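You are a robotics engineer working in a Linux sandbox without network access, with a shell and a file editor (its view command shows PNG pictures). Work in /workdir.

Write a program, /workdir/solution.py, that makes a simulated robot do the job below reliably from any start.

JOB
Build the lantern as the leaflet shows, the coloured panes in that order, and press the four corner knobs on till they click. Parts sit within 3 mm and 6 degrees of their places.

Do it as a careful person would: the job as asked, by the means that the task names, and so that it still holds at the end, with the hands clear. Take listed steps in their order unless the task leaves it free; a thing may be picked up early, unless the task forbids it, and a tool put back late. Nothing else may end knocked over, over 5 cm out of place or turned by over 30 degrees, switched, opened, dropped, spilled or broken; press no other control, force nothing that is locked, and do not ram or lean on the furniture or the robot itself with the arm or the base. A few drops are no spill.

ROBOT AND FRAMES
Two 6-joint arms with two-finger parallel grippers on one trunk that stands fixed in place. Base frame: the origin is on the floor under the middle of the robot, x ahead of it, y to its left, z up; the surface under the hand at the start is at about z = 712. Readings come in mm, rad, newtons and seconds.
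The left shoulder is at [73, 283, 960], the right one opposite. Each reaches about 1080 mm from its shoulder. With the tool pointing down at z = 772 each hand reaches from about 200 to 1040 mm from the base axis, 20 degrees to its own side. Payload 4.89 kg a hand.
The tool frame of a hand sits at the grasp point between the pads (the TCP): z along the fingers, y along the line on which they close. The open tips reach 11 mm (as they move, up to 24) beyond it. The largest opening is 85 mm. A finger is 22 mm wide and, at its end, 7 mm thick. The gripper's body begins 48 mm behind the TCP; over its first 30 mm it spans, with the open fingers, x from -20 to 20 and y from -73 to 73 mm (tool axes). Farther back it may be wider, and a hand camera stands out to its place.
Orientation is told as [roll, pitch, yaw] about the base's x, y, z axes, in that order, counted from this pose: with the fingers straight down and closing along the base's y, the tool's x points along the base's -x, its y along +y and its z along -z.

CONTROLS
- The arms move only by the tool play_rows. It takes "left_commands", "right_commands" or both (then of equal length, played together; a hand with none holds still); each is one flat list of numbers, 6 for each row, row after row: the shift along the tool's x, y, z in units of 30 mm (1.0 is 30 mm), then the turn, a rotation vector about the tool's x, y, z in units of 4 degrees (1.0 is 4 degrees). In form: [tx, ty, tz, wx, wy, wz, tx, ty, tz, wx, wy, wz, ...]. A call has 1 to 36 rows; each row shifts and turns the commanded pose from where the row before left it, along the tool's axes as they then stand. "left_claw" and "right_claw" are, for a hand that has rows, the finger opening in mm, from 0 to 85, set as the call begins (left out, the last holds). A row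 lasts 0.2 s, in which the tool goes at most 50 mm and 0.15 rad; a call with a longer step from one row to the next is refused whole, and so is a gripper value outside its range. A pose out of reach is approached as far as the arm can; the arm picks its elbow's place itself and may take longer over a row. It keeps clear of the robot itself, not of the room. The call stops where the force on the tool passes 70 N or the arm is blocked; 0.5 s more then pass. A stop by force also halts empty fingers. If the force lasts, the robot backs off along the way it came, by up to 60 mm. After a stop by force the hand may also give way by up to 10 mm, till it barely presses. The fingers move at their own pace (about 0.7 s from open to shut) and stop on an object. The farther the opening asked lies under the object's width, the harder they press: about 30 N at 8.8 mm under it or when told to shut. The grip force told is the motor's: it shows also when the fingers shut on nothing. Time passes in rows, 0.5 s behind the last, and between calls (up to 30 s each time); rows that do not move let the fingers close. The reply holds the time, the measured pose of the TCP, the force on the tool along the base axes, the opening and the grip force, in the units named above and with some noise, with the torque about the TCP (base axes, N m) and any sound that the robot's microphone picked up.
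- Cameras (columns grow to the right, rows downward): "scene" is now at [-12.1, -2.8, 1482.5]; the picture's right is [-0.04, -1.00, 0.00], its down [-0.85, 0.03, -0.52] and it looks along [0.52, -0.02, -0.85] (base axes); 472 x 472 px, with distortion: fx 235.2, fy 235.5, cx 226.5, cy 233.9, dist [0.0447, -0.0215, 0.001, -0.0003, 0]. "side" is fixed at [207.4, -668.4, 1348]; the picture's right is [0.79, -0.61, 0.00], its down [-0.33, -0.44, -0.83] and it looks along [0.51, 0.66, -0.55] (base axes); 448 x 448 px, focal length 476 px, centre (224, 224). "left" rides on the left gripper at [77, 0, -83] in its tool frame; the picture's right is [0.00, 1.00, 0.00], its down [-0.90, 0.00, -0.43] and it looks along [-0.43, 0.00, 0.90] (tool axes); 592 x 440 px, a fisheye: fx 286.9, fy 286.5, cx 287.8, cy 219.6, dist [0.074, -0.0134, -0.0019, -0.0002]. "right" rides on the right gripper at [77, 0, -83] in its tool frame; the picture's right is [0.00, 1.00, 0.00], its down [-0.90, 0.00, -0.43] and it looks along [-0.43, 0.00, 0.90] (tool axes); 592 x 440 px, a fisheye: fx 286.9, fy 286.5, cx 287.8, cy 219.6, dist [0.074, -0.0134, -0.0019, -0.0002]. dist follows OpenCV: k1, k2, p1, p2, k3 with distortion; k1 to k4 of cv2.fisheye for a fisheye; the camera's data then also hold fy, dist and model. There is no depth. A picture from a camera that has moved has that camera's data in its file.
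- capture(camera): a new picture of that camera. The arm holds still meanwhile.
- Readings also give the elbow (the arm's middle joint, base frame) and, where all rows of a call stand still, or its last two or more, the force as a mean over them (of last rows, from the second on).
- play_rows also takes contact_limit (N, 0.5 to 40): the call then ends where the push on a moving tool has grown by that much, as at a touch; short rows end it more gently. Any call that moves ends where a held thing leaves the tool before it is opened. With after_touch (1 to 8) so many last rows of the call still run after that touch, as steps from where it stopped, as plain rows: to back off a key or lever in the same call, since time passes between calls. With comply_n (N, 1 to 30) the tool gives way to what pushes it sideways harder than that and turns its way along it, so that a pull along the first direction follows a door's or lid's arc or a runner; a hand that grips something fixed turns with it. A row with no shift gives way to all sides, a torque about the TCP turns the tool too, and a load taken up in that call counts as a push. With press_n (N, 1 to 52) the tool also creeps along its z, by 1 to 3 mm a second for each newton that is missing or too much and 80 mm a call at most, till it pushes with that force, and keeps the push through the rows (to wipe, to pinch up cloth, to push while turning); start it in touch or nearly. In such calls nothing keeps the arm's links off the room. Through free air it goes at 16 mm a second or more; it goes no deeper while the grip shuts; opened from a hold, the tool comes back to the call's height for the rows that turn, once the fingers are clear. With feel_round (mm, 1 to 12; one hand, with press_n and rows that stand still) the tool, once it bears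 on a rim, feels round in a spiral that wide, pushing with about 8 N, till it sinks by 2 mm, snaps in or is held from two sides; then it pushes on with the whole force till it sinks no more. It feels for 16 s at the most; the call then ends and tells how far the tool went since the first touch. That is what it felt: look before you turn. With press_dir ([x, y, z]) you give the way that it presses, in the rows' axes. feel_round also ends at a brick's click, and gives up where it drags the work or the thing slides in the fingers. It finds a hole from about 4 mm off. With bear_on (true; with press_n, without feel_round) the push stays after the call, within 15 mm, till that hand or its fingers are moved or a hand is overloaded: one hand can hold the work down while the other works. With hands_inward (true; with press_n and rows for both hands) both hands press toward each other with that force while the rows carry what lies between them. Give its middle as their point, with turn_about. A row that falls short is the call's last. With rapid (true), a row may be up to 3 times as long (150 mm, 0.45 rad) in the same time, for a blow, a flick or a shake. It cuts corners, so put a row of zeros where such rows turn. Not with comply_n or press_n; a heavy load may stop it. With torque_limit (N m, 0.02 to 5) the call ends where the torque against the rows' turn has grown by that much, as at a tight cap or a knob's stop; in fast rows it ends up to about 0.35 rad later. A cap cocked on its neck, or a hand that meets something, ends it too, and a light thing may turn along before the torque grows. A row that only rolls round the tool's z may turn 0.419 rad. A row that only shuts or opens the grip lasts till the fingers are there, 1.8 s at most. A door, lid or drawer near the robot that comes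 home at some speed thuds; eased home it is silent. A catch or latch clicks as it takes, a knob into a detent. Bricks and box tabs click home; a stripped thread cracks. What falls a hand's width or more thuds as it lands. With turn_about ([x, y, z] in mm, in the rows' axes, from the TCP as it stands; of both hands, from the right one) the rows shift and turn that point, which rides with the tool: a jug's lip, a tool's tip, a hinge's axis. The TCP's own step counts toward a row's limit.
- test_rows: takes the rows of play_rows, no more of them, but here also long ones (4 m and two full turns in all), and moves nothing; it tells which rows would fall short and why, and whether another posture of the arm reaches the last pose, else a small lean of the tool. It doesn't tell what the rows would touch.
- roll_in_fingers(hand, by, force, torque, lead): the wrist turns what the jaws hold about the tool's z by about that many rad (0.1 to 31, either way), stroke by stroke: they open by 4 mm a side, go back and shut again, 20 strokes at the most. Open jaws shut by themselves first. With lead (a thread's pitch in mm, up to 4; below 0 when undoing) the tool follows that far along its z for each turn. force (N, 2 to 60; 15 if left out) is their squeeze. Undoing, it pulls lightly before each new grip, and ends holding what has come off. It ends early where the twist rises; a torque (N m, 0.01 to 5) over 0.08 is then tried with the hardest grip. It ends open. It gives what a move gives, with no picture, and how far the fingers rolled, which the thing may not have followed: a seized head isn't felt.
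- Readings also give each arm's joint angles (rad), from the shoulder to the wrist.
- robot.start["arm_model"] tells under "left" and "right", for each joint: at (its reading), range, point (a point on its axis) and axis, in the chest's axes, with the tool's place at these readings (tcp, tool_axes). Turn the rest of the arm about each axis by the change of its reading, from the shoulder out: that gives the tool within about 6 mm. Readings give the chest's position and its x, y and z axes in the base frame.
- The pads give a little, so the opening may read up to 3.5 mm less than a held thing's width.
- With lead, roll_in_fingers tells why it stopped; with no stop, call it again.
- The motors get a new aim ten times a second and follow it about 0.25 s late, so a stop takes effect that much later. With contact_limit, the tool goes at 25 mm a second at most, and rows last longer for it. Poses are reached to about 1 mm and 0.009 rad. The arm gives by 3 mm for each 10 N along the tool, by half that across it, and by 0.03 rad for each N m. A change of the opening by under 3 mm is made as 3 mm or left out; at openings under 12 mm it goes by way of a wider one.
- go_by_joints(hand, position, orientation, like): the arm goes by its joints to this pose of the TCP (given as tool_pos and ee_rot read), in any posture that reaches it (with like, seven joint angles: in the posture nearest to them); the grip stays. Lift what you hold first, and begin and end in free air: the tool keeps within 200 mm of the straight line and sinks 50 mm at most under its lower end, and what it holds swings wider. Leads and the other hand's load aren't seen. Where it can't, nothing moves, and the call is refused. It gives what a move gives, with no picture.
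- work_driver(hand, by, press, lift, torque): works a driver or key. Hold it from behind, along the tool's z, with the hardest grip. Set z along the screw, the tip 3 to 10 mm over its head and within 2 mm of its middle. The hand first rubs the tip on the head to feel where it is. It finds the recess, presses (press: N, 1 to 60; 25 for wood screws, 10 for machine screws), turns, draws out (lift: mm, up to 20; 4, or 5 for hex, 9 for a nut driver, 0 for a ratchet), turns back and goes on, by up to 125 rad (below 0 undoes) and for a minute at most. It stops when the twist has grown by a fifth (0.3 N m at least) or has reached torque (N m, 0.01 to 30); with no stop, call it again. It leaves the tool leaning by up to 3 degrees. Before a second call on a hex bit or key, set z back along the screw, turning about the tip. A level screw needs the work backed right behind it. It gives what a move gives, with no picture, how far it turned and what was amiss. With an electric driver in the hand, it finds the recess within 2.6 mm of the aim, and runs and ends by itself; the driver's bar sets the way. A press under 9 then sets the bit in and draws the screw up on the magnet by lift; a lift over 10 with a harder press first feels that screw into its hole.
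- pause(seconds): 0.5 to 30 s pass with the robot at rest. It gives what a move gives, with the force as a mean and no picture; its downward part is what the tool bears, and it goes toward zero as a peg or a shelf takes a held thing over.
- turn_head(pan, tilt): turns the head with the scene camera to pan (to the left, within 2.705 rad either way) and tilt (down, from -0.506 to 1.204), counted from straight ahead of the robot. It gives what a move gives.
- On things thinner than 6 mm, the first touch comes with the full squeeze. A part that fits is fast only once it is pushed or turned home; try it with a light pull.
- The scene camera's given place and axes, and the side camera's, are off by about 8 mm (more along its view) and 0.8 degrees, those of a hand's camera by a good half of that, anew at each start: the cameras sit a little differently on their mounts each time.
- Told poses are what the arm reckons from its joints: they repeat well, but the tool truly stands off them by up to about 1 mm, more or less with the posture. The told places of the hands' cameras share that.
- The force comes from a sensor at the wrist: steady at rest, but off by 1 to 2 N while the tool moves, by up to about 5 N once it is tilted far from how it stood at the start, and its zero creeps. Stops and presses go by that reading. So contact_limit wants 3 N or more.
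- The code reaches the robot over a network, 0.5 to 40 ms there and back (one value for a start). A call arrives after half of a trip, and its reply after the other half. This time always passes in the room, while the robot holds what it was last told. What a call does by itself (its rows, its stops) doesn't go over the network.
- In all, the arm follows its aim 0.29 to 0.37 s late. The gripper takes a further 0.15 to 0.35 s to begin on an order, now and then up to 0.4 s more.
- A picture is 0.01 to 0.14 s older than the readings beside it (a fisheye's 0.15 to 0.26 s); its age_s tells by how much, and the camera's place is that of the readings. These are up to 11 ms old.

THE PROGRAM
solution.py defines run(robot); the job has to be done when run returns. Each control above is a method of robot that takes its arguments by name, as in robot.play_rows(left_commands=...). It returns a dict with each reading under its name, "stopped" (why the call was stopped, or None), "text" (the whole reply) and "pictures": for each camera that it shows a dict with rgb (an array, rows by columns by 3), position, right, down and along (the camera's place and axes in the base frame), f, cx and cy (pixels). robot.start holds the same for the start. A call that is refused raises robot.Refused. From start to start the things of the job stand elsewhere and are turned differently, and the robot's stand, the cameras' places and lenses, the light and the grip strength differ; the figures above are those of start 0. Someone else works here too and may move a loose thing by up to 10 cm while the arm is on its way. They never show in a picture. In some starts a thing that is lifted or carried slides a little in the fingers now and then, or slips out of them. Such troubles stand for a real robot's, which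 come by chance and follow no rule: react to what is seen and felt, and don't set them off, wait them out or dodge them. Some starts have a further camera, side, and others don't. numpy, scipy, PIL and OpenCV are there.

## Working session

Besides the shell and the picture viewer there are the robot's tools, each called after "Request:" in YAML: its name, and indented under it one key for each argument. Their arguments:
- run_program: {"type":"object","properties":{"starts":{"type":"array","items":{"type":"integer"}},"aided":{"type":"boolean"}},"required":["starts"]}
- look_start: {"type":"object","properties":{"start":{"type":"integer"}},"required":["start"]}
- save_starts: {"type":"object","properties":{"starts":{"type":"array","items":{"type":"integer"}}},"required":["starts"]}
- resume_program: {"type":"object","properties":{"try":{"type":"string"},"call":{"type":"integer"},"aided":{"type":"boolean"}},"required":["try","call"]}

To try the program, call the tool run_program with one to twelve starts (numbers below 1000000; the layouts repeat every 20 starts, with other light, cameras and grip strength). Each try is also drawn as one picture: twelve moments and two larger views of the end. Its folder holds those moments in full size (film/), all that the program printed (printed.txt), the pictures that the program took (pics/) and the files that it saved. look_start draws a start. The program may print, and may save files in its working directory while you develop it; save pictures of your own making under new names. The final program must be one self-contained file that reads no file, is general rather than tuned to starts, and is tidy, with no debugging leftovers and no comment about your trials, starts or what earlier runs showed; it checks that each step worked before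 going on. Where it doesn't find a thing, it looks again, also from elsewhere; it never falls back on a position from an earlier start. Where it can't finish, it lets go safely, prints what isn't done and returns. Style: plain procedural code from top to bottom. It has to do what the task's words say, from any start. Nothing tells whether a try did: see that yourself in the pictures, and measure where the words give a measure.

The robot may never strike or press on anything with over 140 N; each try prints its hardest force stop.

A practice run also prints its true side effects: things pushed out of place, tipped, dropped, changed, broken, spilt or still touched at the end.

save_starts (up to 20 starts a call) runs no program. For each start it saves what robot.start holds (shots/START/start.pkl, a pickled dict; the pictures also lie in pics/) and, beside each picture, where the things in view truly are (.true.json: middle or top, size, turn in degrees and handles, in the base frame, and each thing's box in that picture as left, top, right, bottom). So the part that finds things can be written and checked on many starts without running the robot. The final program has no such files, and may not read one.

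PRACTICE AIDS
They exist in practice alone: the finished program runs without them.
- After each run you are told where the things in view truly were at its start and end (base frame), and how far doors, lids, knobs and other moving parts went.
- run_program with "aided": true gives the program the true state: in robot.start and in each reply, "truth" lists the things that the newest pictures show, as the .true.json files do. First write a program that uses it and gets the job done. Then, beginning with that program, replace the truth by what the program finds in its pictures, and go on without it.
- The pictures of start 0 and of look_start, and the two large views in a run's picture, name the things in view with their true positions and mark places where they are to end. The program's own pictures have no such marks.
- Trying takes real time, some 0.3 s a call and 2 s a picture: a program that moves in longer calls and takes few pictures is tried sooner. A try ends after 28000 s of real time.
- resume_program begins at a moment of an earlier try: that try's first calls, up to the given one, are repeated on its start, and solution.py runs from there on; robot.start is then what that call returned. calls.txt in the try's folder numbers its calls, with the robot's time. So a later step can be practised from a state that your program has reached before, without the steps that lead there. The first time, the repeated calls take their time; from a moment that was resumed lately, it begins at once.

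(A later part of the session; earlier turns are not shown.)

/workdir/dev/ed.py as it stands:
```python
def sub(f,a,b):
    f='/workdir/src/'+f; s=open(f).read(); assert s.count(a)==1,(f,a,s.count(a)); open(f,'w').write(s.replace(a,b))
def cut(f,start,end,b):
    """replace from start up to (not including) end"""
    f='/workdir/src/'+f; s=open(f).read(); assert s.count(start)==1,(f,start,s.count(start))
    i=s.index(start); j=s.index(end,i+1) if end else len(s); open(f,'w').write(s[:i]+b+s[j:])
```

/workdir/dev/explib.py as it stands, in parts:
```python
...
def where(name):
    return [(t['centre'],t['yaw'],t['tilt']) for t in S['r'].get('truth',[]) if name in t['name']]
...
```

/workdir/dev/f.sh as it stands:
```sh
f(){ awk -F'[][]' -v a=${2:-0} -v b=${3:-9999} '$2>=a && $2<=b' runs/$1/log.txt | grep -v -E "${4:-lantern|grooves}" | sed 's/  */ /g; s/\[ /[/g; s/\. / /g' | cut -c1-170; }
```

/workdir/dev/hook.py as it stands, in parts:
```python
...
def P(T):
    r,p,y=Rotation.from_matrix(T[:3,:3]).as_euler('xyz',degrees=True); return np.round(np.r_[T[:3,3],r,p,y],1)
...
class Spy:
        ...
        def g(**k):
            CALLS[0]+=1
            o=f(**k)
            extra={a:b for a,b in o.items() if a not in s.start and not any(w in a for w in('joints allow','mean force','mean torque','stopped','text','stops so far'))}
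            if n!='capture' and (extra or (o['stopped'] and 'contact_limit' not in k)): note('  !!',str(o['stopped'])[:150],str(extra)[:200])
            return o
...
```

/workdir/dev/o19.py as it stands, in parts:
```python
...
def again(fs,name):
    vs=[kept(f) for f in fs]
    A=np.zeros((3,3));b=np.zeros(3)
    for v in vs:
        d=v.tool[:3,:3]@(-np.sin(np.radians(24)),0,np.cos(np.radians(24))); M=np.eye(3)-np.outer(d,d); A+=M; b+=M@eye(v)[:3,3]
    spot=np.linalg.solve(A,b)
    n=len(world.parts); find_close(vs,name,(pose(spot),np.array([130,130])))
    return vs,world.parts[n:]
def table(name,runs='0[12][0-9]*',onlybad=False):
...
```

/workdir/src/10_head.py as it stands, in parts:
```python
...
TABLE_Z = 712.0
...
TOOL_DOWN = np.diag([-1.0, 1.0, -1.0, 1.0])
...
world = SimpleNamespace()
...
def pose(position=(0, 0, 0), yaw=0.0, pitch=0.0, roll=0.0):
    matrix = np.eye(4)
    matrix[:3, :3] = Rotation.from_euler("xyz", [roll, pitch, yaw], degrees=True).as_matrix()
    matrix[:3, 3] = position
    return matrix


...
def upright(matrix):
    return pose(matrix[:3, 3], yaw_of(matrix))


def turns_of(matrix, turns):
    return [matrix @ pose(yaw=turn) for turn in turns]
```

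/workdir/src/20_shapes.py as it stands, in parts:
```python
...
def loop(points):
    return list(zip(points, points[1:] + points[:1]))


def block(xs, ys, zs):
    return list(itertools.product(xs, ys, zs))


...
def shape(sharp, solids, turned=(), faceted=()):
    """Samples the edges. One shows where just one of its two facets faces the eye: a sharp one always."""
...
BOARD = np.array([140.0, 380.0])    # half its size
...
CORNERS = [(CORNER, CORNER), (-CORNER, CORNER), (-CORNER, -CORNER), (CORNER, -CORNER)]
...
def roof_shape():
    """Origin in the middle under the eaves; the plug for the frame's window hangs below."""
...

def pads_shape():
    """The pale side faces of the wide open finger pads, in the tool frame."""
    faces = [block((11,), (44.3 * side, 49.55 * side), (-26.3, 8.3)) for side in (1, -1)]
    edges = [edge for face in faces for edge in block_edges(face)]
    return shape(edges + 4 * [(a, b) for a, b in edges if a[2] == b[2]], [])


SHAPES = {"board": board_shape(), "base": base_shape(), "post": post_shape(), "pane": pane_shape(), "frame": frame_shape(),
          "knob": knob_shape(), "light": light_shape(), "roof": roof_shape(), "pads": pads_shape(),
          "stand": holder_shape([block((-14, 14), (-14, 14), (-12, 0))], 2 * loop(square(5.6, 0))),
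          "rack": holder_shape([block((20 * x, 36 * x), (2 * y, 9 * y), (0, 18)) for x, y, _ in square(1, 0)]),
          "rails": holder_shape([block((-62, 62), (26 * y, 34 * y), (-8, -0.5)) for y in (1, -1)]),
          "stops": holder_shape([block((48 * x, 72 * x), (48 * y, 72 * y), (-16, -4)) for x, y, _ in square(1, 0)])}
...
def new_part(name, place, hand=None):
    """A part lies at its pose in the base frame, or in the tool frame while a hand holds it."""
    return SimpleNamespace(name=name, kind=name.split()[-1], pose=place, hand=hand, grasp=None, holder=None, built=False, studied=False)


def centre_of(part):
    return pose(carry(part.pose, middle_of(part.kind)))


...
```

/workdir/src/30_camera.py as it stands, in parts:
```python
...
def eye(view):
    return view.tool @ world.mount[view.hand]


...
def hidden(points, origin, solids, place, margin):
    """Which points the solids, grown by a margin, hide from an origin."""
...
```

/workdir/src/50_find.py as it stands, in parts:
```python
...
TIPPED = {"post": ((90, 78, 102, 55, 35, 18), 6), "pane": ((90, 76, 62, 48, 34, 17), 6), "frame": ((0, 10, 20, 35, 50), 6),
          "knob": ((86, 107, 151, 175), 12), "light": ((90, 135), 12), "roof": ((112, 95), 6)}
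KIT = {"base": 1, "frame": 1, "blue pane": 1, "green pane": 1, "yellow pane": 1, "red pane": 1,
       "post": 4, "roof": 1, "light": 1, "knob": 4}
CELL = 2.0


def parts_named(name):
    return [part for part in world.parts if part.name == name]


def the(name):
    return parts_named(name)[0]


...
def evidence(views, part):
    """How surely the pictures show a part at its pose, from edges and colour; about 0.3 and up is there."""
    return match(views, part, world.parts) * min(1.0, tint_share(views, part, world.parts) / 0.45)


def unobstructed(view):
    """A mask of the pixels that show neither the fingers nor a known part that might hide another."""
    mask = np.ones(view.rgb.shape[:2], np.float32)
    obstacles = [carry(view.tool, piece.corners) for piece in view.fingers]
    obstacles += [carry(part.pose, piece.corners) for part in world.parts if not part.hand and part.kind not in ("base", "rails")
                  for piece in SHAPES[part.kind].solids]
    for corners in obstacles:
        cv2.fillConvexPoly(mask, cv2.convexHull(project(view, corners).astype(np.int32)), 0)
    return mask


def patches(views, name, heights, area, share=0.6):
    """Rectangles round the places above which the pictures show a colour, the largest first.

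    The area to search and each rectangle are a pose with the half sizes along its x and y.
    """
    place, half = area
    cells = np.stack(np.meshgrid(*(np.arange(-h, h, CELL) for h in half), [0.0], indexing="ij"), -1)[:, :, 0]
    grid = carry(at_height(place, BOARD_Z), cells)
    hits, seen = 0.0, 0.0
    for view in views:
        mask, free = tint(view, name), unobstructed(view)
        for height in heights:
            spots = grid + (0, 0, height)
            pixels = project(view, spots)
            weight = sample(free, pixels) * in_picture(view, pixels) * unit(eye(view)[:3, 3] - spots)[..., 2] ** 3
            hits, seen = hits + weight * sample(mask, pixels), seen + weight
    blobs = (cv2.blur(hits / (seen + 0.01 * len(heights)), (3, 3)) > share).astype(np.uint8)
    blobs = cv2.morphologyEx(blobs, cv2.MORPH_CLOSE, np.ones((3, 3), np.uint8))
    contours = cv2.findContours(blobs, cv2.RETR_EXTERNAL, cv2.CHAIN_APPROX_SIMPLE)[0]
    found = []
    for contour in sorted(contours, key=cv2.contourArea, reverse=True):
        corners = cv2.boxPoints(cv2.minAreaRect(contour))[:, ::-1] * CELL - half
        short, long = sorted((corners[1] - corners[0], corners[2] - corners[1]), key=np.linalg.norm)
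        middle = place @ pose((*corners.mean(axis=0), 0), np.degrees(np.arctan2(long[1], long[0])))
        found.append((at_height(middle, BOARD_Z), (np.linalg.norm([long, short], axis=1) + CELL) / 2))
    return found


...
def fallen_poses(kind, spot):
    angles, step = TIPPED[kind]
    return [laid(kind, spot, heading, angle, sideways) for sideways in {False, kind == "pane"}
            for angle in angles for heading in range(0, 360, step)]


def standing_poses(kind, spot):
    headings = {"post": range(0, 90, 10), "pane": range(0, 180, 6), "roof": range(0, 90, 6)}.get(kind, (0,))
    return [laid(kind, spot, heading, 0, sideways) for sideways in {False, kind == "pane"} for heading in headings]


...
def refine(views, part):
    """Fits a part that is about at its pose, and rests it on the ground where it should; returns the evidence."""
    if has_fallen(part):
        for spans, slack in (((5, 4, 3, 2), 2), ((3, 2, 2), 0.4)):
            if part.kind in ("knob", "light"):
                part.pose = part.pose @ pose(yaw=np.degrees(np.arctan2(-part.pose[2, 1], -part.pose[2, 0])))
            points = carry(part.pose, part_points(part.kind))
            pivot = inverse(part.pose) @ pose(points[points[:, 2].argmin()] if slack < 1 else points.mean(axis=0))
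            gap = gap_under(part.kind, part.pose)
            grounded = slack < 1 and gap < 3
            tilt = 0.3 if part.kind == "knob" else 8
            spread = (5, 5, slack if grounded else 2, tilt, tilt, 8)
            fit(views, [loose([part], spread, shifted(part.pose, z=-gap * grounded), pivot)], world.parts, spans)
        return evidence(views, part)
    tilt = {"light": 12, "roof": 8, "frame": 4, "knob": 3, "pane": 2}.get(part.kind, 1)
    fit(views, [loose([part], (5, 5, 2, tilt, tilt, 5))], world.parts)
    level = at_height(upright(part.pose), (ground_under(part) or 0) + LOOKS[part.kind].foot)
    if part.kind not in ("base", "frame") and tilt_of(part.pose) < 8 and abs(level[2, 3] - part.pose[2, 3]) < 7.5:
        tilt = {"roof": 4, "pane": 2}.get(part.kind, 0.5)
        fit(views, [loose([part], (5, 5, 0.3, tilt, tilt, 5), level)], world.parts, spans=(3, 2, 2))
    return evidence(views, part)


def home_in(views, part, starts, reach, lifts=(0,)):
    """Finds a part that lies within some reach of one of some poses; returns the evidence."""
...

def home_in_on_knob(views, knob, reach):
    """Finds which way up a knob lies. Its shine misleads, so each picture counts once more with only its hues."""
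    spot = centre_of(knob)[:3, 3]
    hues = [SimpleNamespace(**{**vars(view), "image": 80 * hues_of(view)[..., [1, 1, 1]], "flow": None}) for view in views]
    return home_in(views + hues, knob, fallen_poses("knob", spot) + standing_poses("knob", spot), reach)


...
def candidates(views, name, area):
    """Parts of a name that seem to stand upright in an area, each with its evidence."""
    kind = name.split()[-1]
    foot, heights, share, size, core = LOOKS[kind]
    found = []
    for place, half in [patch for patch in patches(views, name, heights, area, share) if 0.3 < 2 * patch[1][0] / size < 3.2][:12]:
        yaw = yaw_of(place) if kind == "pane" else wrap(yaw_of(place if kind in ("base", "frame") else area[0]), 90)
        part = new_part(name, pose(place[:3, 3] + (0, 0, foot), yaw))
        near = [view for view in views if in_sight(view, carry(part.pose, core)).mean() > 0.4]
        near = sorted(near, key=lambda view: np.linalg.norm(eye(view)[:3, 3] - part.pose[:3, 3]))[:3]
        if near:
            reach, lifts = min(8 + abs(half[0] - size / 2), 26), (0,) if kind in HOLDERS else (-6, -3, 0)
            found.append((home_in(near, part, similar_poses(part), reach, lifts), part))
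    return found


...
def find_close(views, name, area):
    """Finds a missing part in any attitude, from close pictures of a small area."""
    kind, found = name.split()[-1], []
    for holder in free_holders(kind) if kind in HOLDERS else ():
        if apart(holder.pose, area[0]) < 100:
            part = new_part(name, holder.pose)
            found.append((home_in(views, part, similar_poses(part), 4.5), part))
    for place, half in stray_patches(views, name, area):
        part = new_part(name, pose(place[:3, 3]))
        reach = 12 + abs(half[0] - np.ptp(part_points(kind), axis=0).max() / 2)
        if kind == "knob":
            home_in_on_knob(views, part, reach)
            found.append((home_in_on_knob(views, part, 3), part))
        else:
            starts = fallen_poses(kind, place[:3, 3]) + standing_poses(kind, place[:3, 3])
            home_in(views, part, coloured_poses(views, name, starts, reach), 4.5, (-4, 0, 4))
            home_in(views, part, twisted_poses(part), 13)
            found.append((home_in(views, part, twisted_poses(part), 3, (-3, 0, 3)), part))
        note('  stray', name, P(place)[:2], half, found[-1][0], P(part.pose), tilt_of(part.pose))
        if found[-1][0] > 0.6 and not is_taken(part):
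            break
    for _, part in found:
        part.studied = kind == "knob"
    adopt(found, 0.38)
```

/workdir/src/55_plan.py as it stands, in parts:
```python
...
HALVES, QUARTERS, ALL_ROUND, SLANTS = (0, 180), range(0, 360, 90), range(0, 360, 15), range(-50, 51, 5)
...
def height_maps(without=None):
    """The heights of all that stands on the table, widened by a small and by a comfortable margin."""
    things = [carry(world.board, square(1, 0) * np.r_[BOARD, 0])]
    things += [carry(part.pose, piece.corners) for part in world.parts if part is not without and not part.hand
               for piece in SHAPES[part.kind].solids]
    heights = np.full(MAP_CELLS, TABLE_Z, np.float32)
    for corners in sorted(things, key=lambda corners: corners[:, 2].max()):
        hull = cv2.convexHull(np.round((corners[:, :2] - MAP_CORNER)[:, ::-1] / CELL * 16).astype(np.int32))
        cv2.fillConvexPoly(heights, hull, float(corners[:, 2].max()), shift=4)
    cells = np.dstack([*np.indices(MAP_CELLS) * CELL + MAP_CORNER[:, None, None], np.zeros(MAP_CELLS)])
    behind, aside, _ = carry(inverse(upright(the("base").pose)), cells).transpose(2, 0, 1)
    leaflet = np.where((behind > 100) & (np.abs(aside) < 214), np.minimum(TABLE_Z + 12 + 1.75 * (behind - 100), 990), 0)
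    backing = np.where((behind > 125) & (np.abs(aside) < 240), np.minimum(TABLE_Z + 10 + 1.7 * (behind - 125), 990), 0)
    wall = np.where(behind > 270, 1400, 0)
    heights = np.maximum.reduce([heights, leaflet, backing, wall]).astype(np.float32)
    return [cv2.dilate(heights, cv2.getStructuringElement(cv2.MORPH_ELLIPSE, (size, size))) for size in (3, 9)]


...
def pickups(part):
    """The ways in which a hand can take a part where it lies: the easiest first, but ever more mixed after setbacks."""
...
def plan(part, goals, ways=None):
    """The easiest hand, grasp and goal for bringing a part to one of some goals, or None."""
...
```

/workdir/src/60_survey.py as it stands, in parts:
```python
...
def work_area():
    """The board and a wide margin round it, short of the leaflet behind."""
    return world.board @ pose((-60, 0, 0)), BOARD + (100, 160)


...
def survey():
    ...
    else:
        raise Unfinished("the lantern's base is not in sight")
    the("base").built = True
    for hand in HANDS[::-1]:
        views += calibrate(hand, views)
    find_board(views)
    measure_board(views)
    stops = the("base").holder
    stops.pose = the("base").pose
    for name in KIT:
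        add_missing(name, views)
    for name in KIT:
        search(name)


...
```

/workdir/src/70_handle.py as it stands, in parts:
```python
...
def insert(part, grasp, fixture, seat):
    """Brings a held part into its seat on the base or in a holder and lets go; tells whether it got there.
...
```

View /workdir/view/a.png

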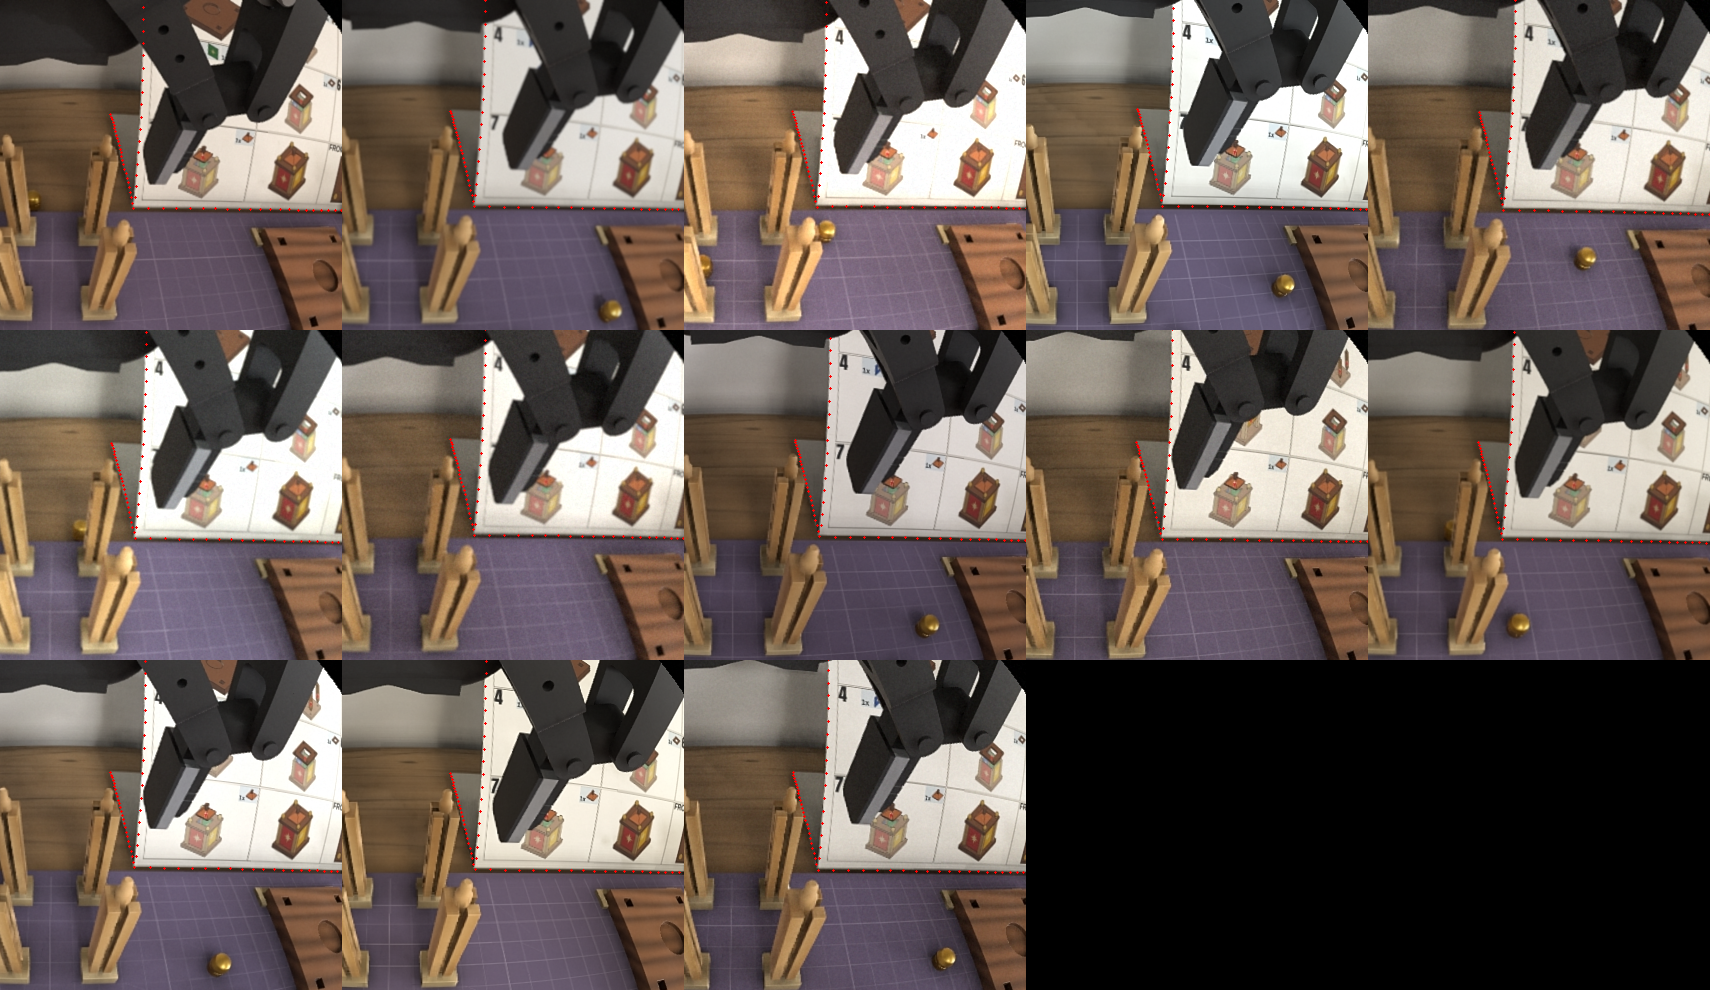

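```bash
cd /workdir; cat > /tmp/e1.py <<'E'
exec(open('/workdir/dev/ed.py').read())
sub('20_shapes','''def pads_shape():''','''def leaflet_shape():
    """The leaflet on its easel. The origin is that of the base, which stands before it."""
    foot = block((107, 302), (-209, 209), (-22,))
    return shape(loop(foot), [foot + block((262, 302), (-209, 209), (250,))])


def pads_shape():''')
sub('20_shapes','''"roof": roof_shape(), "pads": pads_shape(),''','''"roof": roof_shape(), "pads": pads_shape(), "leaflet": leaflet_shape(),''')
sub('50_find','''"light": ((90, 135), 12)''','''"light": ((90, 135, 20), 12)''')
sub('50_find','''for part in world.parts if not part.hand and part.kind not in ("base", "rails")
                  for piece in SHAPES[part.kind].solids]''','''for part in world.parts for piece in SHAPES[part.kind].solids
                  if not part.hand and part.kind not in ("base", "rails", "leaflet")]''')
sub('50_find','''            hits, seen = hits + weight''','''            for leaflet in parts_named("leaflet"):
                weight[weight > 0] *= ~hidden(spots[weight > 0], eye(view)[:3, 3], SHAPES["leaflet"].solids, leaflet.pose, 0)
            hits, seen = hits + weight''')
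sub('50_find','''def home_in_on_knob(views, knob, reach):
    """Finds which way up a knob lies. Its shine misleads, so each picture counts once more with only its hues."""
    spot = centre_of(knob)[:3, 3]''','''def home_in_any_way_up(views, part, reach):
    """Finds which way up a round part lies. Shine and shade mislead, so each picture counts once more with only its hues."""
    spot = centre_of(part)[:3, 3]''')
sub('50_find','''home_in(views + hues, knob, fallen_poses("knob", spot) + standing_poses("knob", spot), reach)''','''home_in(views + hues, part, fallen_poses(part.kind, spot) + standing_poses(part.kind, spot), reach)''')
sub('50_find','''        if kind == "knob":
            home_in_on_knob(views, part, reach)
            found.append((home_in_on_knob(views, part, 3), part))''','''        if kind in ROUND:
            home_in_any_way_up(views, part, reach)
            found.append((home_in_any_way_up(views, part, 3), part))''')
sub('50_find','''part.kind in ("knob", "light"):''','''part.kind in ROUND:''')
sub('50_find','''CELL = 2.0
''','''ROUND = ("knob", "light")
CELL = 2.0
''')
sub('50_find','''    kind, found = name.split()[-1], []
    for holder in''','''    kind = name.split()[-1]
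    found = [] if kind in ROUND else candidates(views, name, area)
    for holder in''')
sub('55_plan','''for part in world.parts if part is not without and not part.hand
               for piece in SHAPES[part.kind].solids]''','''for part in world.parts for piece in SHAPES[part.kind].solids
               if part is not without and not part.hand and part.kind != "leaflet"]''')
sub('55_plan','''    backing = np.where((behind > 125) & (np.abs(aside) < 240), np.minimum(TABLE_Z + 10 + 1.7 * (behind - 125), 990), 0)
''','')
sub('55_plan','[heights, leaflet, backing, wall]','[heights, leaflet, wall]')
sub('60_survey','''    """The board and a wide margin round it, short of the leaflet behind."""
    return world.board @ pose((-60, 0, 0)), BOARD + (100, 160)''','''    """The board and a wide margin round it."""
    return world.board @ pose((-10, 0, 0)), BOARD + (150, 160)''')
sub('60_survey','''    stops.pose = the("base").pose
''','''    stops.pose = the("base").pose
    world.parts.append(new_part("leaflet", upright(stops.pose)))
''')
E
python3 /tmp/e1.py; cat >> dev/off.py <<'E'
_kept2=kept
def kept(f):
    v=_kept2(f)
    if not parts_named('leaflet'): world.parts.insert(0,new_part('leaflet',upright(the('base').pose)))
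    return v
E
cat > /tmp/g8.py <<'E'
exec(open('/workdir/dev/o19.py').read())
table(sys.argv[1],onlybad=len(sys.argv)>2)
E
(timeout 570 python3 -u /tmp/g8.py light > /tmp/a1 2>&1 &) ; timeout 570 python3 -u /tmp/g8.py knob 1; cat /tmp/a1
```

```text
Traceback (most recent call last):
  File "/tmp/g8.py", line 2, in <module>
    table(sys.argv[1],onlybad=len(sys.argv)>2)
    ~~~~~^^^^^^^^^^^^^^^^^^^^^^^^^^^^^^^^^^^^^
  File "<string>", line 24, in table
  File "<string>", line 19, in again
  File "/workdir/src/50_find.py", line 351, in find_close
    for place, half in stray_patches(views, name, area):
                       ~~~~~~~~~~~~~^^^^^^^^^^^^^^^^^^^
  File "/workdir/src/50_find.py", line 327, in stray_patches
    found = [(shifted(place, z=height), half) for place, half in patches(views, name, (height,), area, 0.5)
                                                                 ~~~~~~~^^^^^^^^^^^^^^^^^^^^^^^^^^^^^^^^^^^
  File "/workdir/src/50_find.py", line 118, in patches
    mask, free = tint(view, name), unobstructed(view)
                                   ~~~~~~~~~~~~^^^^^^
  File "/workdir/src/50_find.py", line 102, in unobstructed
    for piece in SHAPES[part.kind].solids]
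                 ~~~~~~^^^^^^^^^^^
KeyError: 'leaflet'Traceback (most recent call last):
  File "/tmp/e1.py", line 2, in <module>
    sub('20_shapes','''def pads_shape():''','''def leaflet_shape():
    ~~~^^^^^^^^^^^^^^^^^^^^^^^^^^^^^^^^^^^^^^^^^^^^^^^^^^^^^^^^^^^^
        """The leaflet on its easel. The origin is that of the base, which stands before it."""
        ^^^^^^^^^^^^^^^^^^^^^^^^^^^^^^^^^^^^^^^^^^^^^^^^^^^^^^^^^^^^^^^^^^^^^^^^^^^^^^^^^^^^^^^
    ...<3 lines>...
    
    
    def pads_shape():''')
    ^^^^^^^^^^^^^^^^^^^^^
  File "<string>", line 2, in sub
FileNotFoundError: [Errno 2] No such file or directory: '/workdir/src/20_shapes'
Traceback (most recent call last):
  File "/tmp/g8.py", line 2, in <module>
    table(sys.argv[1],onlybad=len(sys.argv)>2)
    ~~~~~^^^^^^^^^^^^^^^^^^^^^^^^^^^^^^^^^^^^^
  File "<string>", line 24, in table
  File "<string>", line 19, in again
  File "/workdir/src/50_find.py", line 351, in find_close
    for place, half in stray_patches(views, name, area):
                       ~~~~~~~~~~~~~^^^^^^^^^^^^^^^^^^^
  File "/workdir/src/50_find.py", line 327, in stray_patches
    found = [(shifted(place, z=height), half) for place, half in patches(views, name, (height,), area, 0.5)
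                                                                 ~~~~~~~^^^^^^^^^^^^^^^^^^^^^^^^^^^^^^^^^^^
  File "/workdir/src/50_find.py", line 118, in patches
    mask, free = tint(view, name), unobstructed(view)
                                   ~~~~~~~~~~~~^^^^^^
  File "/workdir/src/50_find.py", line 102, in unobstructed
    for piece in SHAPES[part.kind].solids]
                 ~~~~~~^^^^^^^^^^^
KeyError: 'leaflet'
```

```bash
cd /workdir; cat dev/ed.py; sed -i -E "s/^sub\('([0-9]+_[a-z]+)'/sub('\1.py'/" /tmp/e1.py; python3 /tmp/e1.py && { (timeout 570 python3 -u /tmp/g8.py light > /tmp/a1 2>&1 &) ; timeout 570 python3 -u /tmp/g8.py knob 1; cat /tmp/a1; }
```

```text
def sub(f,a,b):
    f='/workdir/src/'+f; s=open(f).read(); assert s.count(a)==1,(f,a,s.count(a)); open(f,'w').write(s.replace(a,b))
def cut(f,start,end,b):
    """replace from start up to (not including) end"""
    f='/workdir/src/'+f; s=open(f).read(); assert s.count(start)==1,(f,start,s.count(start))
    i=s.index(start); j=s.index(end,i+1) if end else len(s); open(f,'w').write(s[:i]+b+s[j:])
knob bad 0 of 37 7.0 s each
022_start40/k153_ true 20.0 est 19 err 0.4 ev 0.86 
022_start40/k181_ true 0.0 est 0 err 0.9 ev 0.85 
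022_start40/k206_ true 0.0 est 0 err 0.3 ev 0.86 
022_start40/k234_ true 0.0 est 0 err 0.4 ev 0.87 
022_start40/k244_ true 0.0 est 1 err 0.4 ev 0.85 
022_start40/k258_ true 0.0 est 0 err 0.7 ev 0.86 
022_start40/k271_ true 0.0 est 1 err 0.4 ev 0.84 
022_start40/k299_ true 0.0 est 0 err 0.3 ev 0.84 
022_start40/k315_ true 0.0 est 0 err 0.4 ev 0.82 
022_start40/k343_ true 0.0 est 0 err 0.1 ev 0.84 
022_start40/k353_ true 0.0 est 0 err 0.6 ev 0.83 
022_start40/k367_ true 0.0 est 0 err 0.5 ev 0.86 
022_start40/k386_ true 0.0 est 0 err 0.4 ev 0.85 
022_start40/k413_ true 90.0 est 90 err 0.7 ev 0.86 
022_start40/k425_ true 90.0 est 90 err 1.1 ev 0.88 
022_start40/k448_ true 90.0 est 90 err 1.1 ev 0.86 
022_start40/k475_ true 134.0 est 135 err 1.5 ev 0.91 
022_start40/k499_ true 0.0 est 0 err 0.7 ev 0.83 
022_start40/k532_ true 0.0 est 0 err 0.9 ev 0.84 
022_start40/k564_ true 0.0 est 0 err 0.7 ev 0.86 
light bad 0 of 20 7.4 s each
```

```bash
cd /workdir; cat > /tmp/l5.py <<'E'
exec(open('/workdir/dev/o19.py').read())
for c in (511,523,565,569):
    fs=sorted(glob.glob(f'/workdir/runs/022_start44/k{c}_knob_i?.pkl'))
    vs,ps=again(fs,'knob'); print(c,[(P(p.pose)[:3],evidence(vs,p)) for p in ps])
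p=ps[0]; B=the('base').pose
goals=[B@s for x,y in CORNERS for s in turns_of(pose((x,y,101)),ALL_ROUND)]
for x,y in ((196,242),(196,232),(196,225),(160,225),(130,225),(215,260),(130,-225),(200,-235)):
    p.pose=pose((B[0,3]+x,B[1,3]+y,712)); w=pickups(p); g=plan(p,goals); print(x,y,len(w),g and (g.hand,round(g.cost,1),P(p.pose@g.tool@TOOL_DOWN)))
E
(timeout 570 python3 -u /tmp/g8.py post 1 > /tmp/a1 2>&1 &) ; timeout 200 python3 -u /tmp/l5.py;  timeout 370 python3 -u /tmp/g8.py pane 1; cat /tmp/a1
```

```text
511 [(array([801.46, 192.09, 711.56]), np.float64(0.5932451818786503))]
523 [(array([800.81, 192.64, 712.12]), np.float64(0.5209509607962607))]
565 [(array([800.72, 192.36, 711.94]), np.float64(0.6393435918994136))]
569 [(array([801.46, 192.3 , 711.95]), np.float64(0.6475444979767732))]
196 242 4 ('left', np.float64(12.0), array([801.41, 195.19, 741.2 ,   0.  , -24.  , -75.  ]))
196 232 0 None
196 225 0 None
160 225 0 None
130 225 0 None
215 260 10 ('left', np.float64(9.7), array([819.04, 212.4 , 741.2 ,   0.  , -24.  , -45.  ]))
130 -225 0 None
200 -235 6 ('right', np.float64(11.9), array([ 806.21, -287.84,  741.2 ,    0.  ,  -24.  ,   90.  ]))
022_start44/k167 true 74.0 est 80 err 4.2 ev 0.59 BAD
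```

```bash
cd /workdir; . dev/f.sh; f 022_start48 60 275 "lantern|grooves|stray|loose|found|tilt|held" | cut -c1-140 | head -70
```

```text
[60] check post 0.84 [-0.02 -0.18 -0.42 -0.04 -0.14 0.23]
[60] take post left 2.3 [748.8 179.6 812.3 0 -10 0.1] -> [801.1 -102.1 816.6 0 -10 0 ]
[70] gripped 18.0 41.7 [0.73 0.46 0.1 ] 0.11 0.3
[74] LOST post 0.0
[89] TRUE post [798.0, -13.0, 727.0] 0.0 90 EST [797.53 -12.34 727.47]
[89] AGAIN post
[89] take post left 16.1 [796.9 -39.9 745.1 -2.2 45 88.2] -> [710.1 8.7 756.8 -0 -45.4 -31.6]
[101] gripped 18.0 41.9 [-0.24 -0.73 0.75] 0.12 -0.17
[108] down [0.06 -0.4 -6.06] [1.3 -0.6 0.4] 0.35
[125] TRUE post [775.0, 49.0, 727.0] -16.0 90 EST [775.23 48.85 727.66]
[125] AGAIN post
[125] relay post [599.9 0.9 734.4 90 2.3 180 ]
[125] take post right 3.2 [772.1 45.5 744.6 -2.3 -0 55.1] -> [599.2 44.9 751.3 -2.3 0 90 ]
[135] gripped 18.0 41.9 [-0.56 0.32 0.12] 0.09 -1.07
[142] down [0.85 -0.88 -6.62] [-0.3 0.6 0.2] 90.15
[152] TRUE post [601.0, 48.0, 727.0] -15.0 90 EST [601.33 47.84 726.86]
[152] AGAIN post
[152] take post left 12.9 [600.5 85.8 745.7 3.9 -44.9 -92.9] -> [665.7 164.2 822.4 -0 45.1 -32.8]
[161] gripped 18.0 41.8 [-0.14 -0.67 0.43] 0.38 0.72
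[168] down [0.38 0.47 -7.08] [-0.3 0.6 -0.3] 0.38
[182] TRUE post [688.0, 118.0, 727.0] 46.0 90 EST [688.36 117.51 727.27]
[182] AGAIN post
[182] take post left 12.0 [679.3 127 745.4 -1.6 40 -45.5] -> [709.4 8.9 771.4 -0 -50.1 -31.2]
[191] gripped 18.0 42.0 [0.28 0.16 0.42] 0.06 -0.4
[198] down [-0.02 -0.41 -6.98] [1.8 -0.5 0.2] 0.47
[217] TRUE post [779.0, 49.0, 727.0] 149.0 90 EST [778.82 48.43 727.32]
[217] AGAIN post
[217] relay post [599.9 0.9 734.1 90 0.6 -180 ]
[217] take post right 3.8 [776.3 44.7 744.3 -0.6 0 58.8] -> [599.7 44.7 751 -0.6 -0.6 90 ]
[229] gripped 18.0 42.0 [-0.85 0.53 -0.21] -0.02 -0.38
[236] down [0.49 0.54 -7.13] [-0.3 0.3 0.2] 89.82
[247] TRUE post [600.0, 49.0, 727.0] -180.0 90 EST [600.07 48.76 727.1 ]
[247] AGAIN post
[247] take post left 11.6 [599.9 85.2 744.2 1.2 -45 -91.1] -> [667.2 174.2 820.7 0 45.6 -0.9]
[257] gripped 18.0 42.1 [0.07 -0.6 1.14] -0.2 -0.76
[264] down [-1.01 0.24 -7.31] [-1 -0.5 1 ] 0.55
[272] TRUE post [649.0, 174.0, 777.0] -90.0 0 EST [648.77 174.22 777.79]
[272] AGAIN post
```

```bash
cd /workdir; cat /tmp/a1; sed -n 166,176p runs/022_start48/calls.txt; cat > solution.py <<'E'
import numpy as np
def run(robot):
    def tell(tag):
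        o=robot.capture(camera='left'); T=o['truth']; T=T.get('things',T) if isinstance(T,dict) else T
        c=[t for t in T if 'post' in t['name']]; t=min(c,key=lambda t:np.linalg.norm(np.array(t['centre'])-(660,150,760)))
        print(tag,t['centre'],t['yaw'],t['tilt'],o['left_tool_pos'],o['left_width'],o['left_ft_force'])
    tell('down')
    robot.play_rows(left_commands=[0]*24,left_claw=30); tell('open')
    r=np.array(robot.start['left_ee_rot']); from scipy.spatial.transform import Rotation as R
    M=R.from_euler('xyz',r).as_matrix()@np.diag([-1,1,-1]); s=M.T@(0,0,12.5)/30
    robot.play_rows(left_commands=[*s,0,0,0]*4+[0]*6); tell('up')
E
```

```text
022_start44/k167 true 74.0 est 80 err 4.2 ev 0.59 BAD
166 377.4 s capture
167 378.6 s play_rows
168 383.2 s play_rows
169 385.1 s play_rows
170 386.7 s play_rows
171 391.8 s play_rows
172 391.8 s capture
173 394.7 s play_rows
174 394.7 s capture
175 397.6 s play_rows
176 397.6 s capture
```

Request:
resume_program:
  try: "022_start48"
  call: 168
  aided: true

```text
start 48: the program crashed; ended at 383 s after 1 calls; force stops 0; side effects: lantern post2 is still touched; picture: runs/023_start48/film.png
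truly, at the start (base frame, mm): grooved lantern post middle [825.0, 180.0, 778.0], turned -90.0 degrees; grooved lantern post middle [825.0, 110.0, 778.0], turned -90.0 degrees; grooved lantern post middle [750.0, 180.0, 778.0], turned 0.0 degrees; grooved lantern post middle [750.0, 110.0, 778.0], turned 0.0 degrees; red resin pane middle [829.0, -455.0, 763.0], turned -90.0 degrees; yellow resin pane middle [759.0, -320.0, 763.0], turned -90.0 degrees; green resin pane middle [829.0, -320.0, 763.0], turned -90.0 degrees; blue resin pane middle [759.0, -455.0, 763.0], turned -90.0 degrees; battery tea light middle [692.0, 47.0, 736.0], turned 135.0 degrees; lantern top frame middle [640.0, -320.0, 730.0], turned -90.0 degrees; copper lantern roof middle [593.0, -201.0, 744.0], turned -94.0 degrees; corner knob middle [563.0, 147.0, 722.0], turned -27.0 degrees; corner knob middle [645.0, -111.0, 728.0], turned -107.0 degrees; corner knob middle [730.0, -49.0, 728.0], turned 66.0 degrees; corner knob middle [643.0, -17.0, 728.0], turned -103.0 degrees; middle desk unit top drawer middle [533.0, -245.0, 603.0], slid to 0.0 (shut 0.0, open 313.0)
truly, at the end (base frame, mm): grooved lantern post middle [825.0, 180.0, 778.0], turned -90.0 degrees; grooved lantern post middle [825.0, 110.0, 778.0], turned -90.0 degrees; grooved lantern post middle [650.0, 174.0, 778.0], turned -32.0 degrees; grooved lantern post middle [802.0, -198.0, 782.0], turned -90.0 degrees; red resin pane middle [829.0, -455.0, 763.0], turned -90.0 degrees; yellow resin pane middle [759.0, -320.0, 763.0], turned -90.0 degrees; green resin pane middle [829.0, -320.0, 763.0], turned -90.0 degrees; blue resin pane middle [759.0, -455.0, 763.0], turned -90.0 degrees; battery tea light middle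 [692.0, 47.0, 736.0], turned 135.0 degrees; lantern top frame middle [640.0, -320.0, 730.0], turned -90.0 degrees; copper lantern roof middle [593.0, -201.0, 744.0], turned -94.0 degrees; corner knob middle [563.0, 147.0, 722.0], turned -27.0 degrees; corner knob middle [645.0, -111.0, 728.0], turned -107.0 degrees; corner knob middle [730.0, -49.0, 728.0], turned 66.0 degrees; corner knob middle [643.0, -17.0, 728.0], turned -103.0 degrees; lantern project board middle [715.0, -150.0, 724.0], turned -90.0 degrees
truly, parts that move: middle desk unit top drawer slides from 0 (shut) to 313 (open) mm: 0 at the start, 0 to 0 on the way, 0 at the end; left desk unit top drawer slides from 0 (shut) to 313 (open) mm: 0 at the start, 0 to 0 on the way, 0 at the end
Traceback (most recent call last):
  File "solution.py", line 7, in run
    tell('down')
    ~~~~^^^^^^^^
  File "solution.py", line 6, in tell
    print(tag,t['centre'],t['yaw'],t['tilt'],o['left_tool_pos'],o['left_width'],o['left_ft_force'])
                                             ~^^^^^^^^^^^^^^^^^
KeyError: 'left_tool_pos'
```

```bash
cd /workdir; sed -i "s/,o\['left_tool_pos'\],o\['left_width'\],o\['left_ft_force'\])/)/" solution.py; cat solution.py | head -8
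```

```text
import numpy as np
def run(robot):
    def tell(tag):
        o=robot.capture(camera='left'); T=o['truth']; T=T.get('things',T) if isinstance(T,dict) else T
        c=[t for t in T if 'post' in t['name']]; t=min(c,key=lambda t:np.linalg.norm(np.array(t['centre'])-(660,150,760)))
        print(tag,t['centre'],t['yaw'],t['tilt'])
    tell('down')
    robot.play_rows(left_commands=[0]*24,left_claw=30); tell('open')
```

Request:
resume_program:
  try: "022_start48"
  call: 168
  aided: true

```text
start 48: the program ran to its end; ended at 387 s after 5 calls; force stops 0; side effects: none; picture: runs/024_start48/film.png
truly, at the start (base frame, mm): grooved lantern post middle [825.0, 180.0, 778.0], turned -90.0 degrees; grooved lantern post middle [825.0, 110.0, 778.0], turned -90.0 degrees; grooved lantern post middle [750.0, 180.0, 778.0], turned 0.0 degrees; grooved lantern post middle [750.0, 110.0, 778.0], turned 0.0 degrees; red resin pane middle [829.0, -455.0, 763.0], turned -90.0 degrees; yellow resin pane middle [759.0, -320.0, 763.0], turned -90.0 degrees; green resin pane middle [829.0, -320.0, 763.0], turned -90.0 degrees; blue resin pane middle [759.0, -455.0, 763.0], turned -90.0 degrees; battery tea light middle [692.0, 47.0, 736.0], turned 135.0 degrees; lantern top frame middle [640.0, -320.0, 730.0], turned -90.0 degrees; copper lantern roof middle [593.0, -201.0, 744.0], turned -94.0 degrees; corner knob middle [563.0, 147.0, 722.0], turned -27.0 degrees; corner knob middle [645.0, -111.0, 728.0], turned -107.0 degrees; corner knob middle [730.0, -49.0, 728.0], turned 66.0 degrees; corner knob middle [643.0, -17.0, 728.0], turned -103.0 degrees; middle desk unit top drawer middle [533.0, -245.0, 603.0], slid to 0.0 (shut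 0.0, open 313.0)
truly, at the end (base frame, mm): grooved lantern post middle [825.0, 180.0, 778.0], turned -90.0 degrees; grooved lantern post middle [825.0, 110.0, 778.0], turned -90.0 degrees; grooved lantern post middle [688.0, 118.0, 727.0], turned 46.0 degrees; grooved lantern post middle [802.0, -198.0, 782.0], turned -90.0 degrees; red resin pane middle [829.0, -455.0, 763.0], turned -90.0 degrees; yellow resin pane middle [759.0, -320.0, 763.0], turned -90.0 degrees; green resin pane middle [829.0, -320.0, 763.0], turned -90.0 degrees; blue resin pane middle [759.0, -455.0, 763.0], turned -90.0 degrees; battery tea light middle [692.0, 47.0, 736.0], turned 135.0 degrees; lantern top frame middle [640.0, -320.0, 730.0], turned -90.0 degrees; copper lantern roof middle [593.0, -201.0, 744.0], turned -94.0 degrees; corner knob middle [563.0, 147.0, 722.0], turned -27.0 degrees; corner knob middle [645.0, -111.0, 728.0], turned -107.0 degrees; corner knob middle [730.0, -49.0, 728.0], turned 66.0 degrees; corner knob middle [643.0, -17.0, 728.0], turned -103.0 degrees; lantern project board middle [715.0, -150.0, 724.0], turned -90.0 degrees
truly, parts that move: middle desk unit top drawer slides from 0 (shut) to 313 (open) mm: 0 at the start, 0 to 0 on the way, 0 at the end
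down [650.0, 174.0, 778.0] -32.0 0
open [688.0, 118.0, 727.0] 46.0 90
up [688.0, 118.0, 727.0] 46.0 90
```

```bash
cd /workdir; cat > solution.py <<'E'
import numpy as np
def run(robot):
    def tell(tag):
        o=robot.capture(camera='left'); T=o['truth']; T=T.get('things',T) if isinstance(T,dict) else T
        c=[t for t in T if 'post' in t['name']]; t=min(c,key=lambda t:np.linalg.norm(np.array(t['centre'])-(660,150,760)))
        print(tag,t['centre'],t['yaw'],t['tilt']); return t['tilt']<20
    def claw(w):
        o=robot.play_rows(left_commands=[0]*18,left_claw=w); print(w,o['left_width'],o['left_finger_force'],o['left_mean force'],o['left_mean torque'],end=' '); return tell('')
    for seq in ((0,13,16,19,22,30),(0,16,30),(0,30),(0,21,30),(0,30)):
        for w in seq:
            if not claw(w): return
E
```

```text
(no output)
```

Request:
resume_program:
  try: "022_start48"
  call: 168
  aided: true

```text
start 48: the program crashed; ended at 384 s after 1 calls; force stops 0; side effects: lantern post2 is still touched; picture: runs/025_start48/film.png
truly, at the start (base frame, mm): grooved lantern post middle [825.0, 180.0, 778.0], turned -90.0 degrees; grooved lantern post middle [825.0, 110.0, 778.0], turned -90.0 degrees; grooved lantern post middle [750.0, 180.0, 778.0], turned 0.0 degrees; grooved lantern post middle [750.0, 110.0, 778.0], turned 0.0 degrees; red resin pane middle [829.0, -455.0, 763.0], turned -90.0 degrees; yellow resin pane middle [759.0, -320.0, 763.0], turned -90.0 degrees; green resin pane middle [829.0, -320.0, 763.0], turned -90.0 degrees; blue resin pane middle [759.0, -455.0, 763.0], turned -90.0 degrees; battery tea light middle [692.0, 47.0, 736.0], turned 135.0 degrees; lantern top frame middle [640.0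, -320.0, 730.0], turned -90.0 degrees; copper lantern roof middle [593.0, -201.0, 744.0], turned -94.0 degrees; corner knob middle [563.0, 147.0, 722.0], turned -27.0 degrees; corner knob middle [645.0, -111.0, 728.0], turned -107.0 degrees; corner knob middle [730.0, -49.0, 728.0], turned 66.0 degrees; corner knob middle [643.0, -17.0, 728.0], turned -103.0 degrees; middle desk unit top drawer middle [533.0, -245.0, 603.0], slid to 0.0 (shut 0.0, open 313.0)
truly, at the end (base frame, mm): grooved lantern post middle [825.0, 180.0, 778.0], turned -90.0 degrees; grooved lantern post middle [825.0, 110.0, 778.0], turned -90.0 degrees; grooved lantern post middle [650.0, 174.0, 778.0], turned -32.0 degrees; grooved lantern post middle [802.0, -198.0, 782.0], turned -90.0 degrees; red resin pane middle [829.0, -455.0, 763.0], turned -90.0 degrees; yellow resin pane middle [759.0, -320.0, 763.0], turned -90.0 degrees; green resin pane middle [829.0, -320.0, 763.0], turned -90.0 degrees; blue resin pane middle [759.0, -455.0, 763.0], turned -90.0 degrees; battery tea light middle [692.0, 47.0, 736.0], turned 135.0 degrees; lantern top frame middle [640.0, -320.0, 730.0], turned -90.0 degrees; copper lantern roof middle [593.0, -201.0, 744.0], turned -94.0 degrees; corner knob middle [563.0, 147.0, 722.0], turned -27.0 degrees; corner knob middle [645.0, -111.0, 728.0], turned -107.0 degrees; corner knob middle [730.0, -49.0, 728.0], turned 66.0 degrees; corner knob middle [643.0, -17.0, 728.0], turned -103.0 degrees; lantern project board middle [715.0, -150.0, 724.0], turned -90.0 degrees
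truly, parts that move: middle desk unit top drawer slides from 0 (shut) to 313 (open) mm: 0 at the start, 0 to 0 on the way, 0 at the end
Traceback (most recent call last):
  File "solution.py", line 11, in run
    if not claw(w): return
           ~~~~^^^
  File "solution.py", line 8, in claw
    o=robot.play_rows(left_commands=[0]*18,left_claw=w); print(w,o['left_width'],o['left_finger_force'],o['left_mean force'],o['left_mean torque'],end=' '); return tell('')
                                                                                                                             ~^^^^^^^^^^^^^^^^^^^^
KeyError: 'left_mean torque'
```

```bash
cd /workdir; sed -i "s/o\['left_mean force'\],o\['left_mean torque'\]/o['left_ft_force']/" solution.py
```

```text
(no output)
```

Request:
resume_program:
  try: "022_start48"
  call: 168
  aided: true

```text
start 48: the program ran to its end; ended at 408 s after 32 calls; force stops 0; side effects: none; picture: runs/026_start48/film.png
truly, at the start (base frame, mm): grooved lantern post middle [825.0, 180.0, 778.0], turned -90.0 degrees; grooved lantern post middle [825.0, 110.0, 778.0], turned -90.0 degrees; grooved lantern post middle [750.0, 180.0, 778.0], turned 0.0 degrees; grooved lantern post middle [750.0, 110.0, 778.0], turned 0.0 degrees; red resin pane middle [829.0, -455.0, 763.0], turned -90.0 degrees; yellow resin pane middle [759.0, -320.0, 763.0], turned -90.0 degrees; green resin pane middle [829.0, -320.0, 763.0], turned -90.0 degrees; blue resin pane middle [759.0, -455.0, 763.0], turned -90.0 degrees; battery tea light middle [692.0, 47.0, 736.0], turned 135.0 degrees; lantern top frame middle [640.0, -320.0, 730.0], turned -90.0 degrees; copper lantern roof middle [593.0, -201.0, 744.0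], turned -94.0 degrees; corner knob middle [563.0, 147.0, 722.0], turned -27.0 degrees; corner knob middle [645.0, -111.0, 728.0], turned -107.0 degrees; corner knob middle [730.0, -49.0, 728.0], turned 66.0 degrees; corner knob middle [643.0, -17.0, 728.0], turned -103.0 degrees; middle desk unit top drawer middle [533.0, -245.0, 603.0], slid to 0.0 (shut 0.0, open 313.0)
truly, at the end (base frame, mm): grooved lantern post middle [825.0, 180.0, 778.0], turned -90.0 degrees; grooved lantern post middle [825.0, 110.0, 778.0], turned -90.0 degrees; grooved lantern post middle [650.0, 175.0, 778.0], turned -33.0 degrees; grooved lantern post middle [802.0, -198.0, 782.0], turned -90.0 degrees; red resin pane middle [829.0, -455.0, 763.0], turned -90.0 degrees; yellow resin pane middle [759.0, -320.0, 763.0], turned -90.0 degrees; green resin pane middle [829.0, -320.0, 763.0], turned -90.0 degrees; blue resin pane middle [759.0, -455.0, 763.0], turned -90.0 degrees; battery tea light middle [692.0, 47.0, 736.0], turned 135.0 degrees; lantern top frame middle [640.0, -320.0, 730.0], turned -90.0 degrees; copper lantern roof middle [593.0, -201.0, 744.0], turned -94.0 degrees; corner knob middle [563.0, 147.0, 722.0], turned -27.0 degrees; corner knob middle [645.0, -111.0, 728.0], turned -107.0 degrees; corner knob middle [730.0, -49.0, 728.0], turned 66.0 degrees; corner knob middle [643.0, -17.0, 728.0], turned -103.0 degrees; lantern project board middle [715.0, -150.0, 724.0], turned -90.0 degrees
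truly, parts that move: middle desk unit top drawer slides from 0 (shut) to 313 (open) mm: 0 at the start, 0 to 0 on the way, 0 at the end
0 18.0 41.7 [-0.1, 0.8, -0.3]  [650.0, 174.0, 778.0] -32.0 0
13 18.0 25.8 [-0.2, 0.8, -0.3]  [651.0, 174.0, 778.0] -32.0 0
16 18.0 21.0 [-0.2, 0.6, -0.1]  [651.0, 174.0, 778.0] -32.0 0
19 18.7 0.1 [-0.1, 0.8, -0.5]  [650.0, 175.0, 778.0] -32.0 0
22 21.6 0.1 [-0.1, 0.8, -0.3]  [650.0, 175.0, 777.0] -33.0 0
30 29.5 0.0 [0.0, 0.7, -0.2]  [650.0, 175.0, 777.0] -33.0 0
0 18.0 41.3 [-0.1, 0.6, -0.4]  [650.0, 175.0, 778.0] -33.0 0
16 18.0 22.1 [0.0, 0.7, -0.5]  [650.0, 175.0, 778.0] -33.0 0
30 30.2 0.0 [-0.2, 0.6, -0.2]  [650.0, 175.0, 778.0] -33.0 1
0 18.0 41.8 [-0.2, 0.7, -0.3]  [650.0, 175.0, 778.0] -33.0 0
30 29.9 0.1 [-0.1, 0.7, -0.2]  [650.0, 174.0, 778.0] -33.0 1
0 18.0 42.2 [-0.2, 0.6, -0.5]  [650.0, 175.0, 778.0] -33.0 0
21 21.2 0.0 [0.0, 0.5, -0.6]  [650.0, 174.0, 778.0] -33.0 0
30 29.9 0.0 [0.0, 0.6, -0.4]  [650.0, 175.0, 777.0] -33.0 0
0 18.0 41.6 [0.1, 0.5, -0.2]  [650.0, 175.0, 778.0] -33.0 0
30 29.9 0.0 [0.1, 0.6, -0.5]  [650.0, 175.0, 778.0] -33.0 1
```

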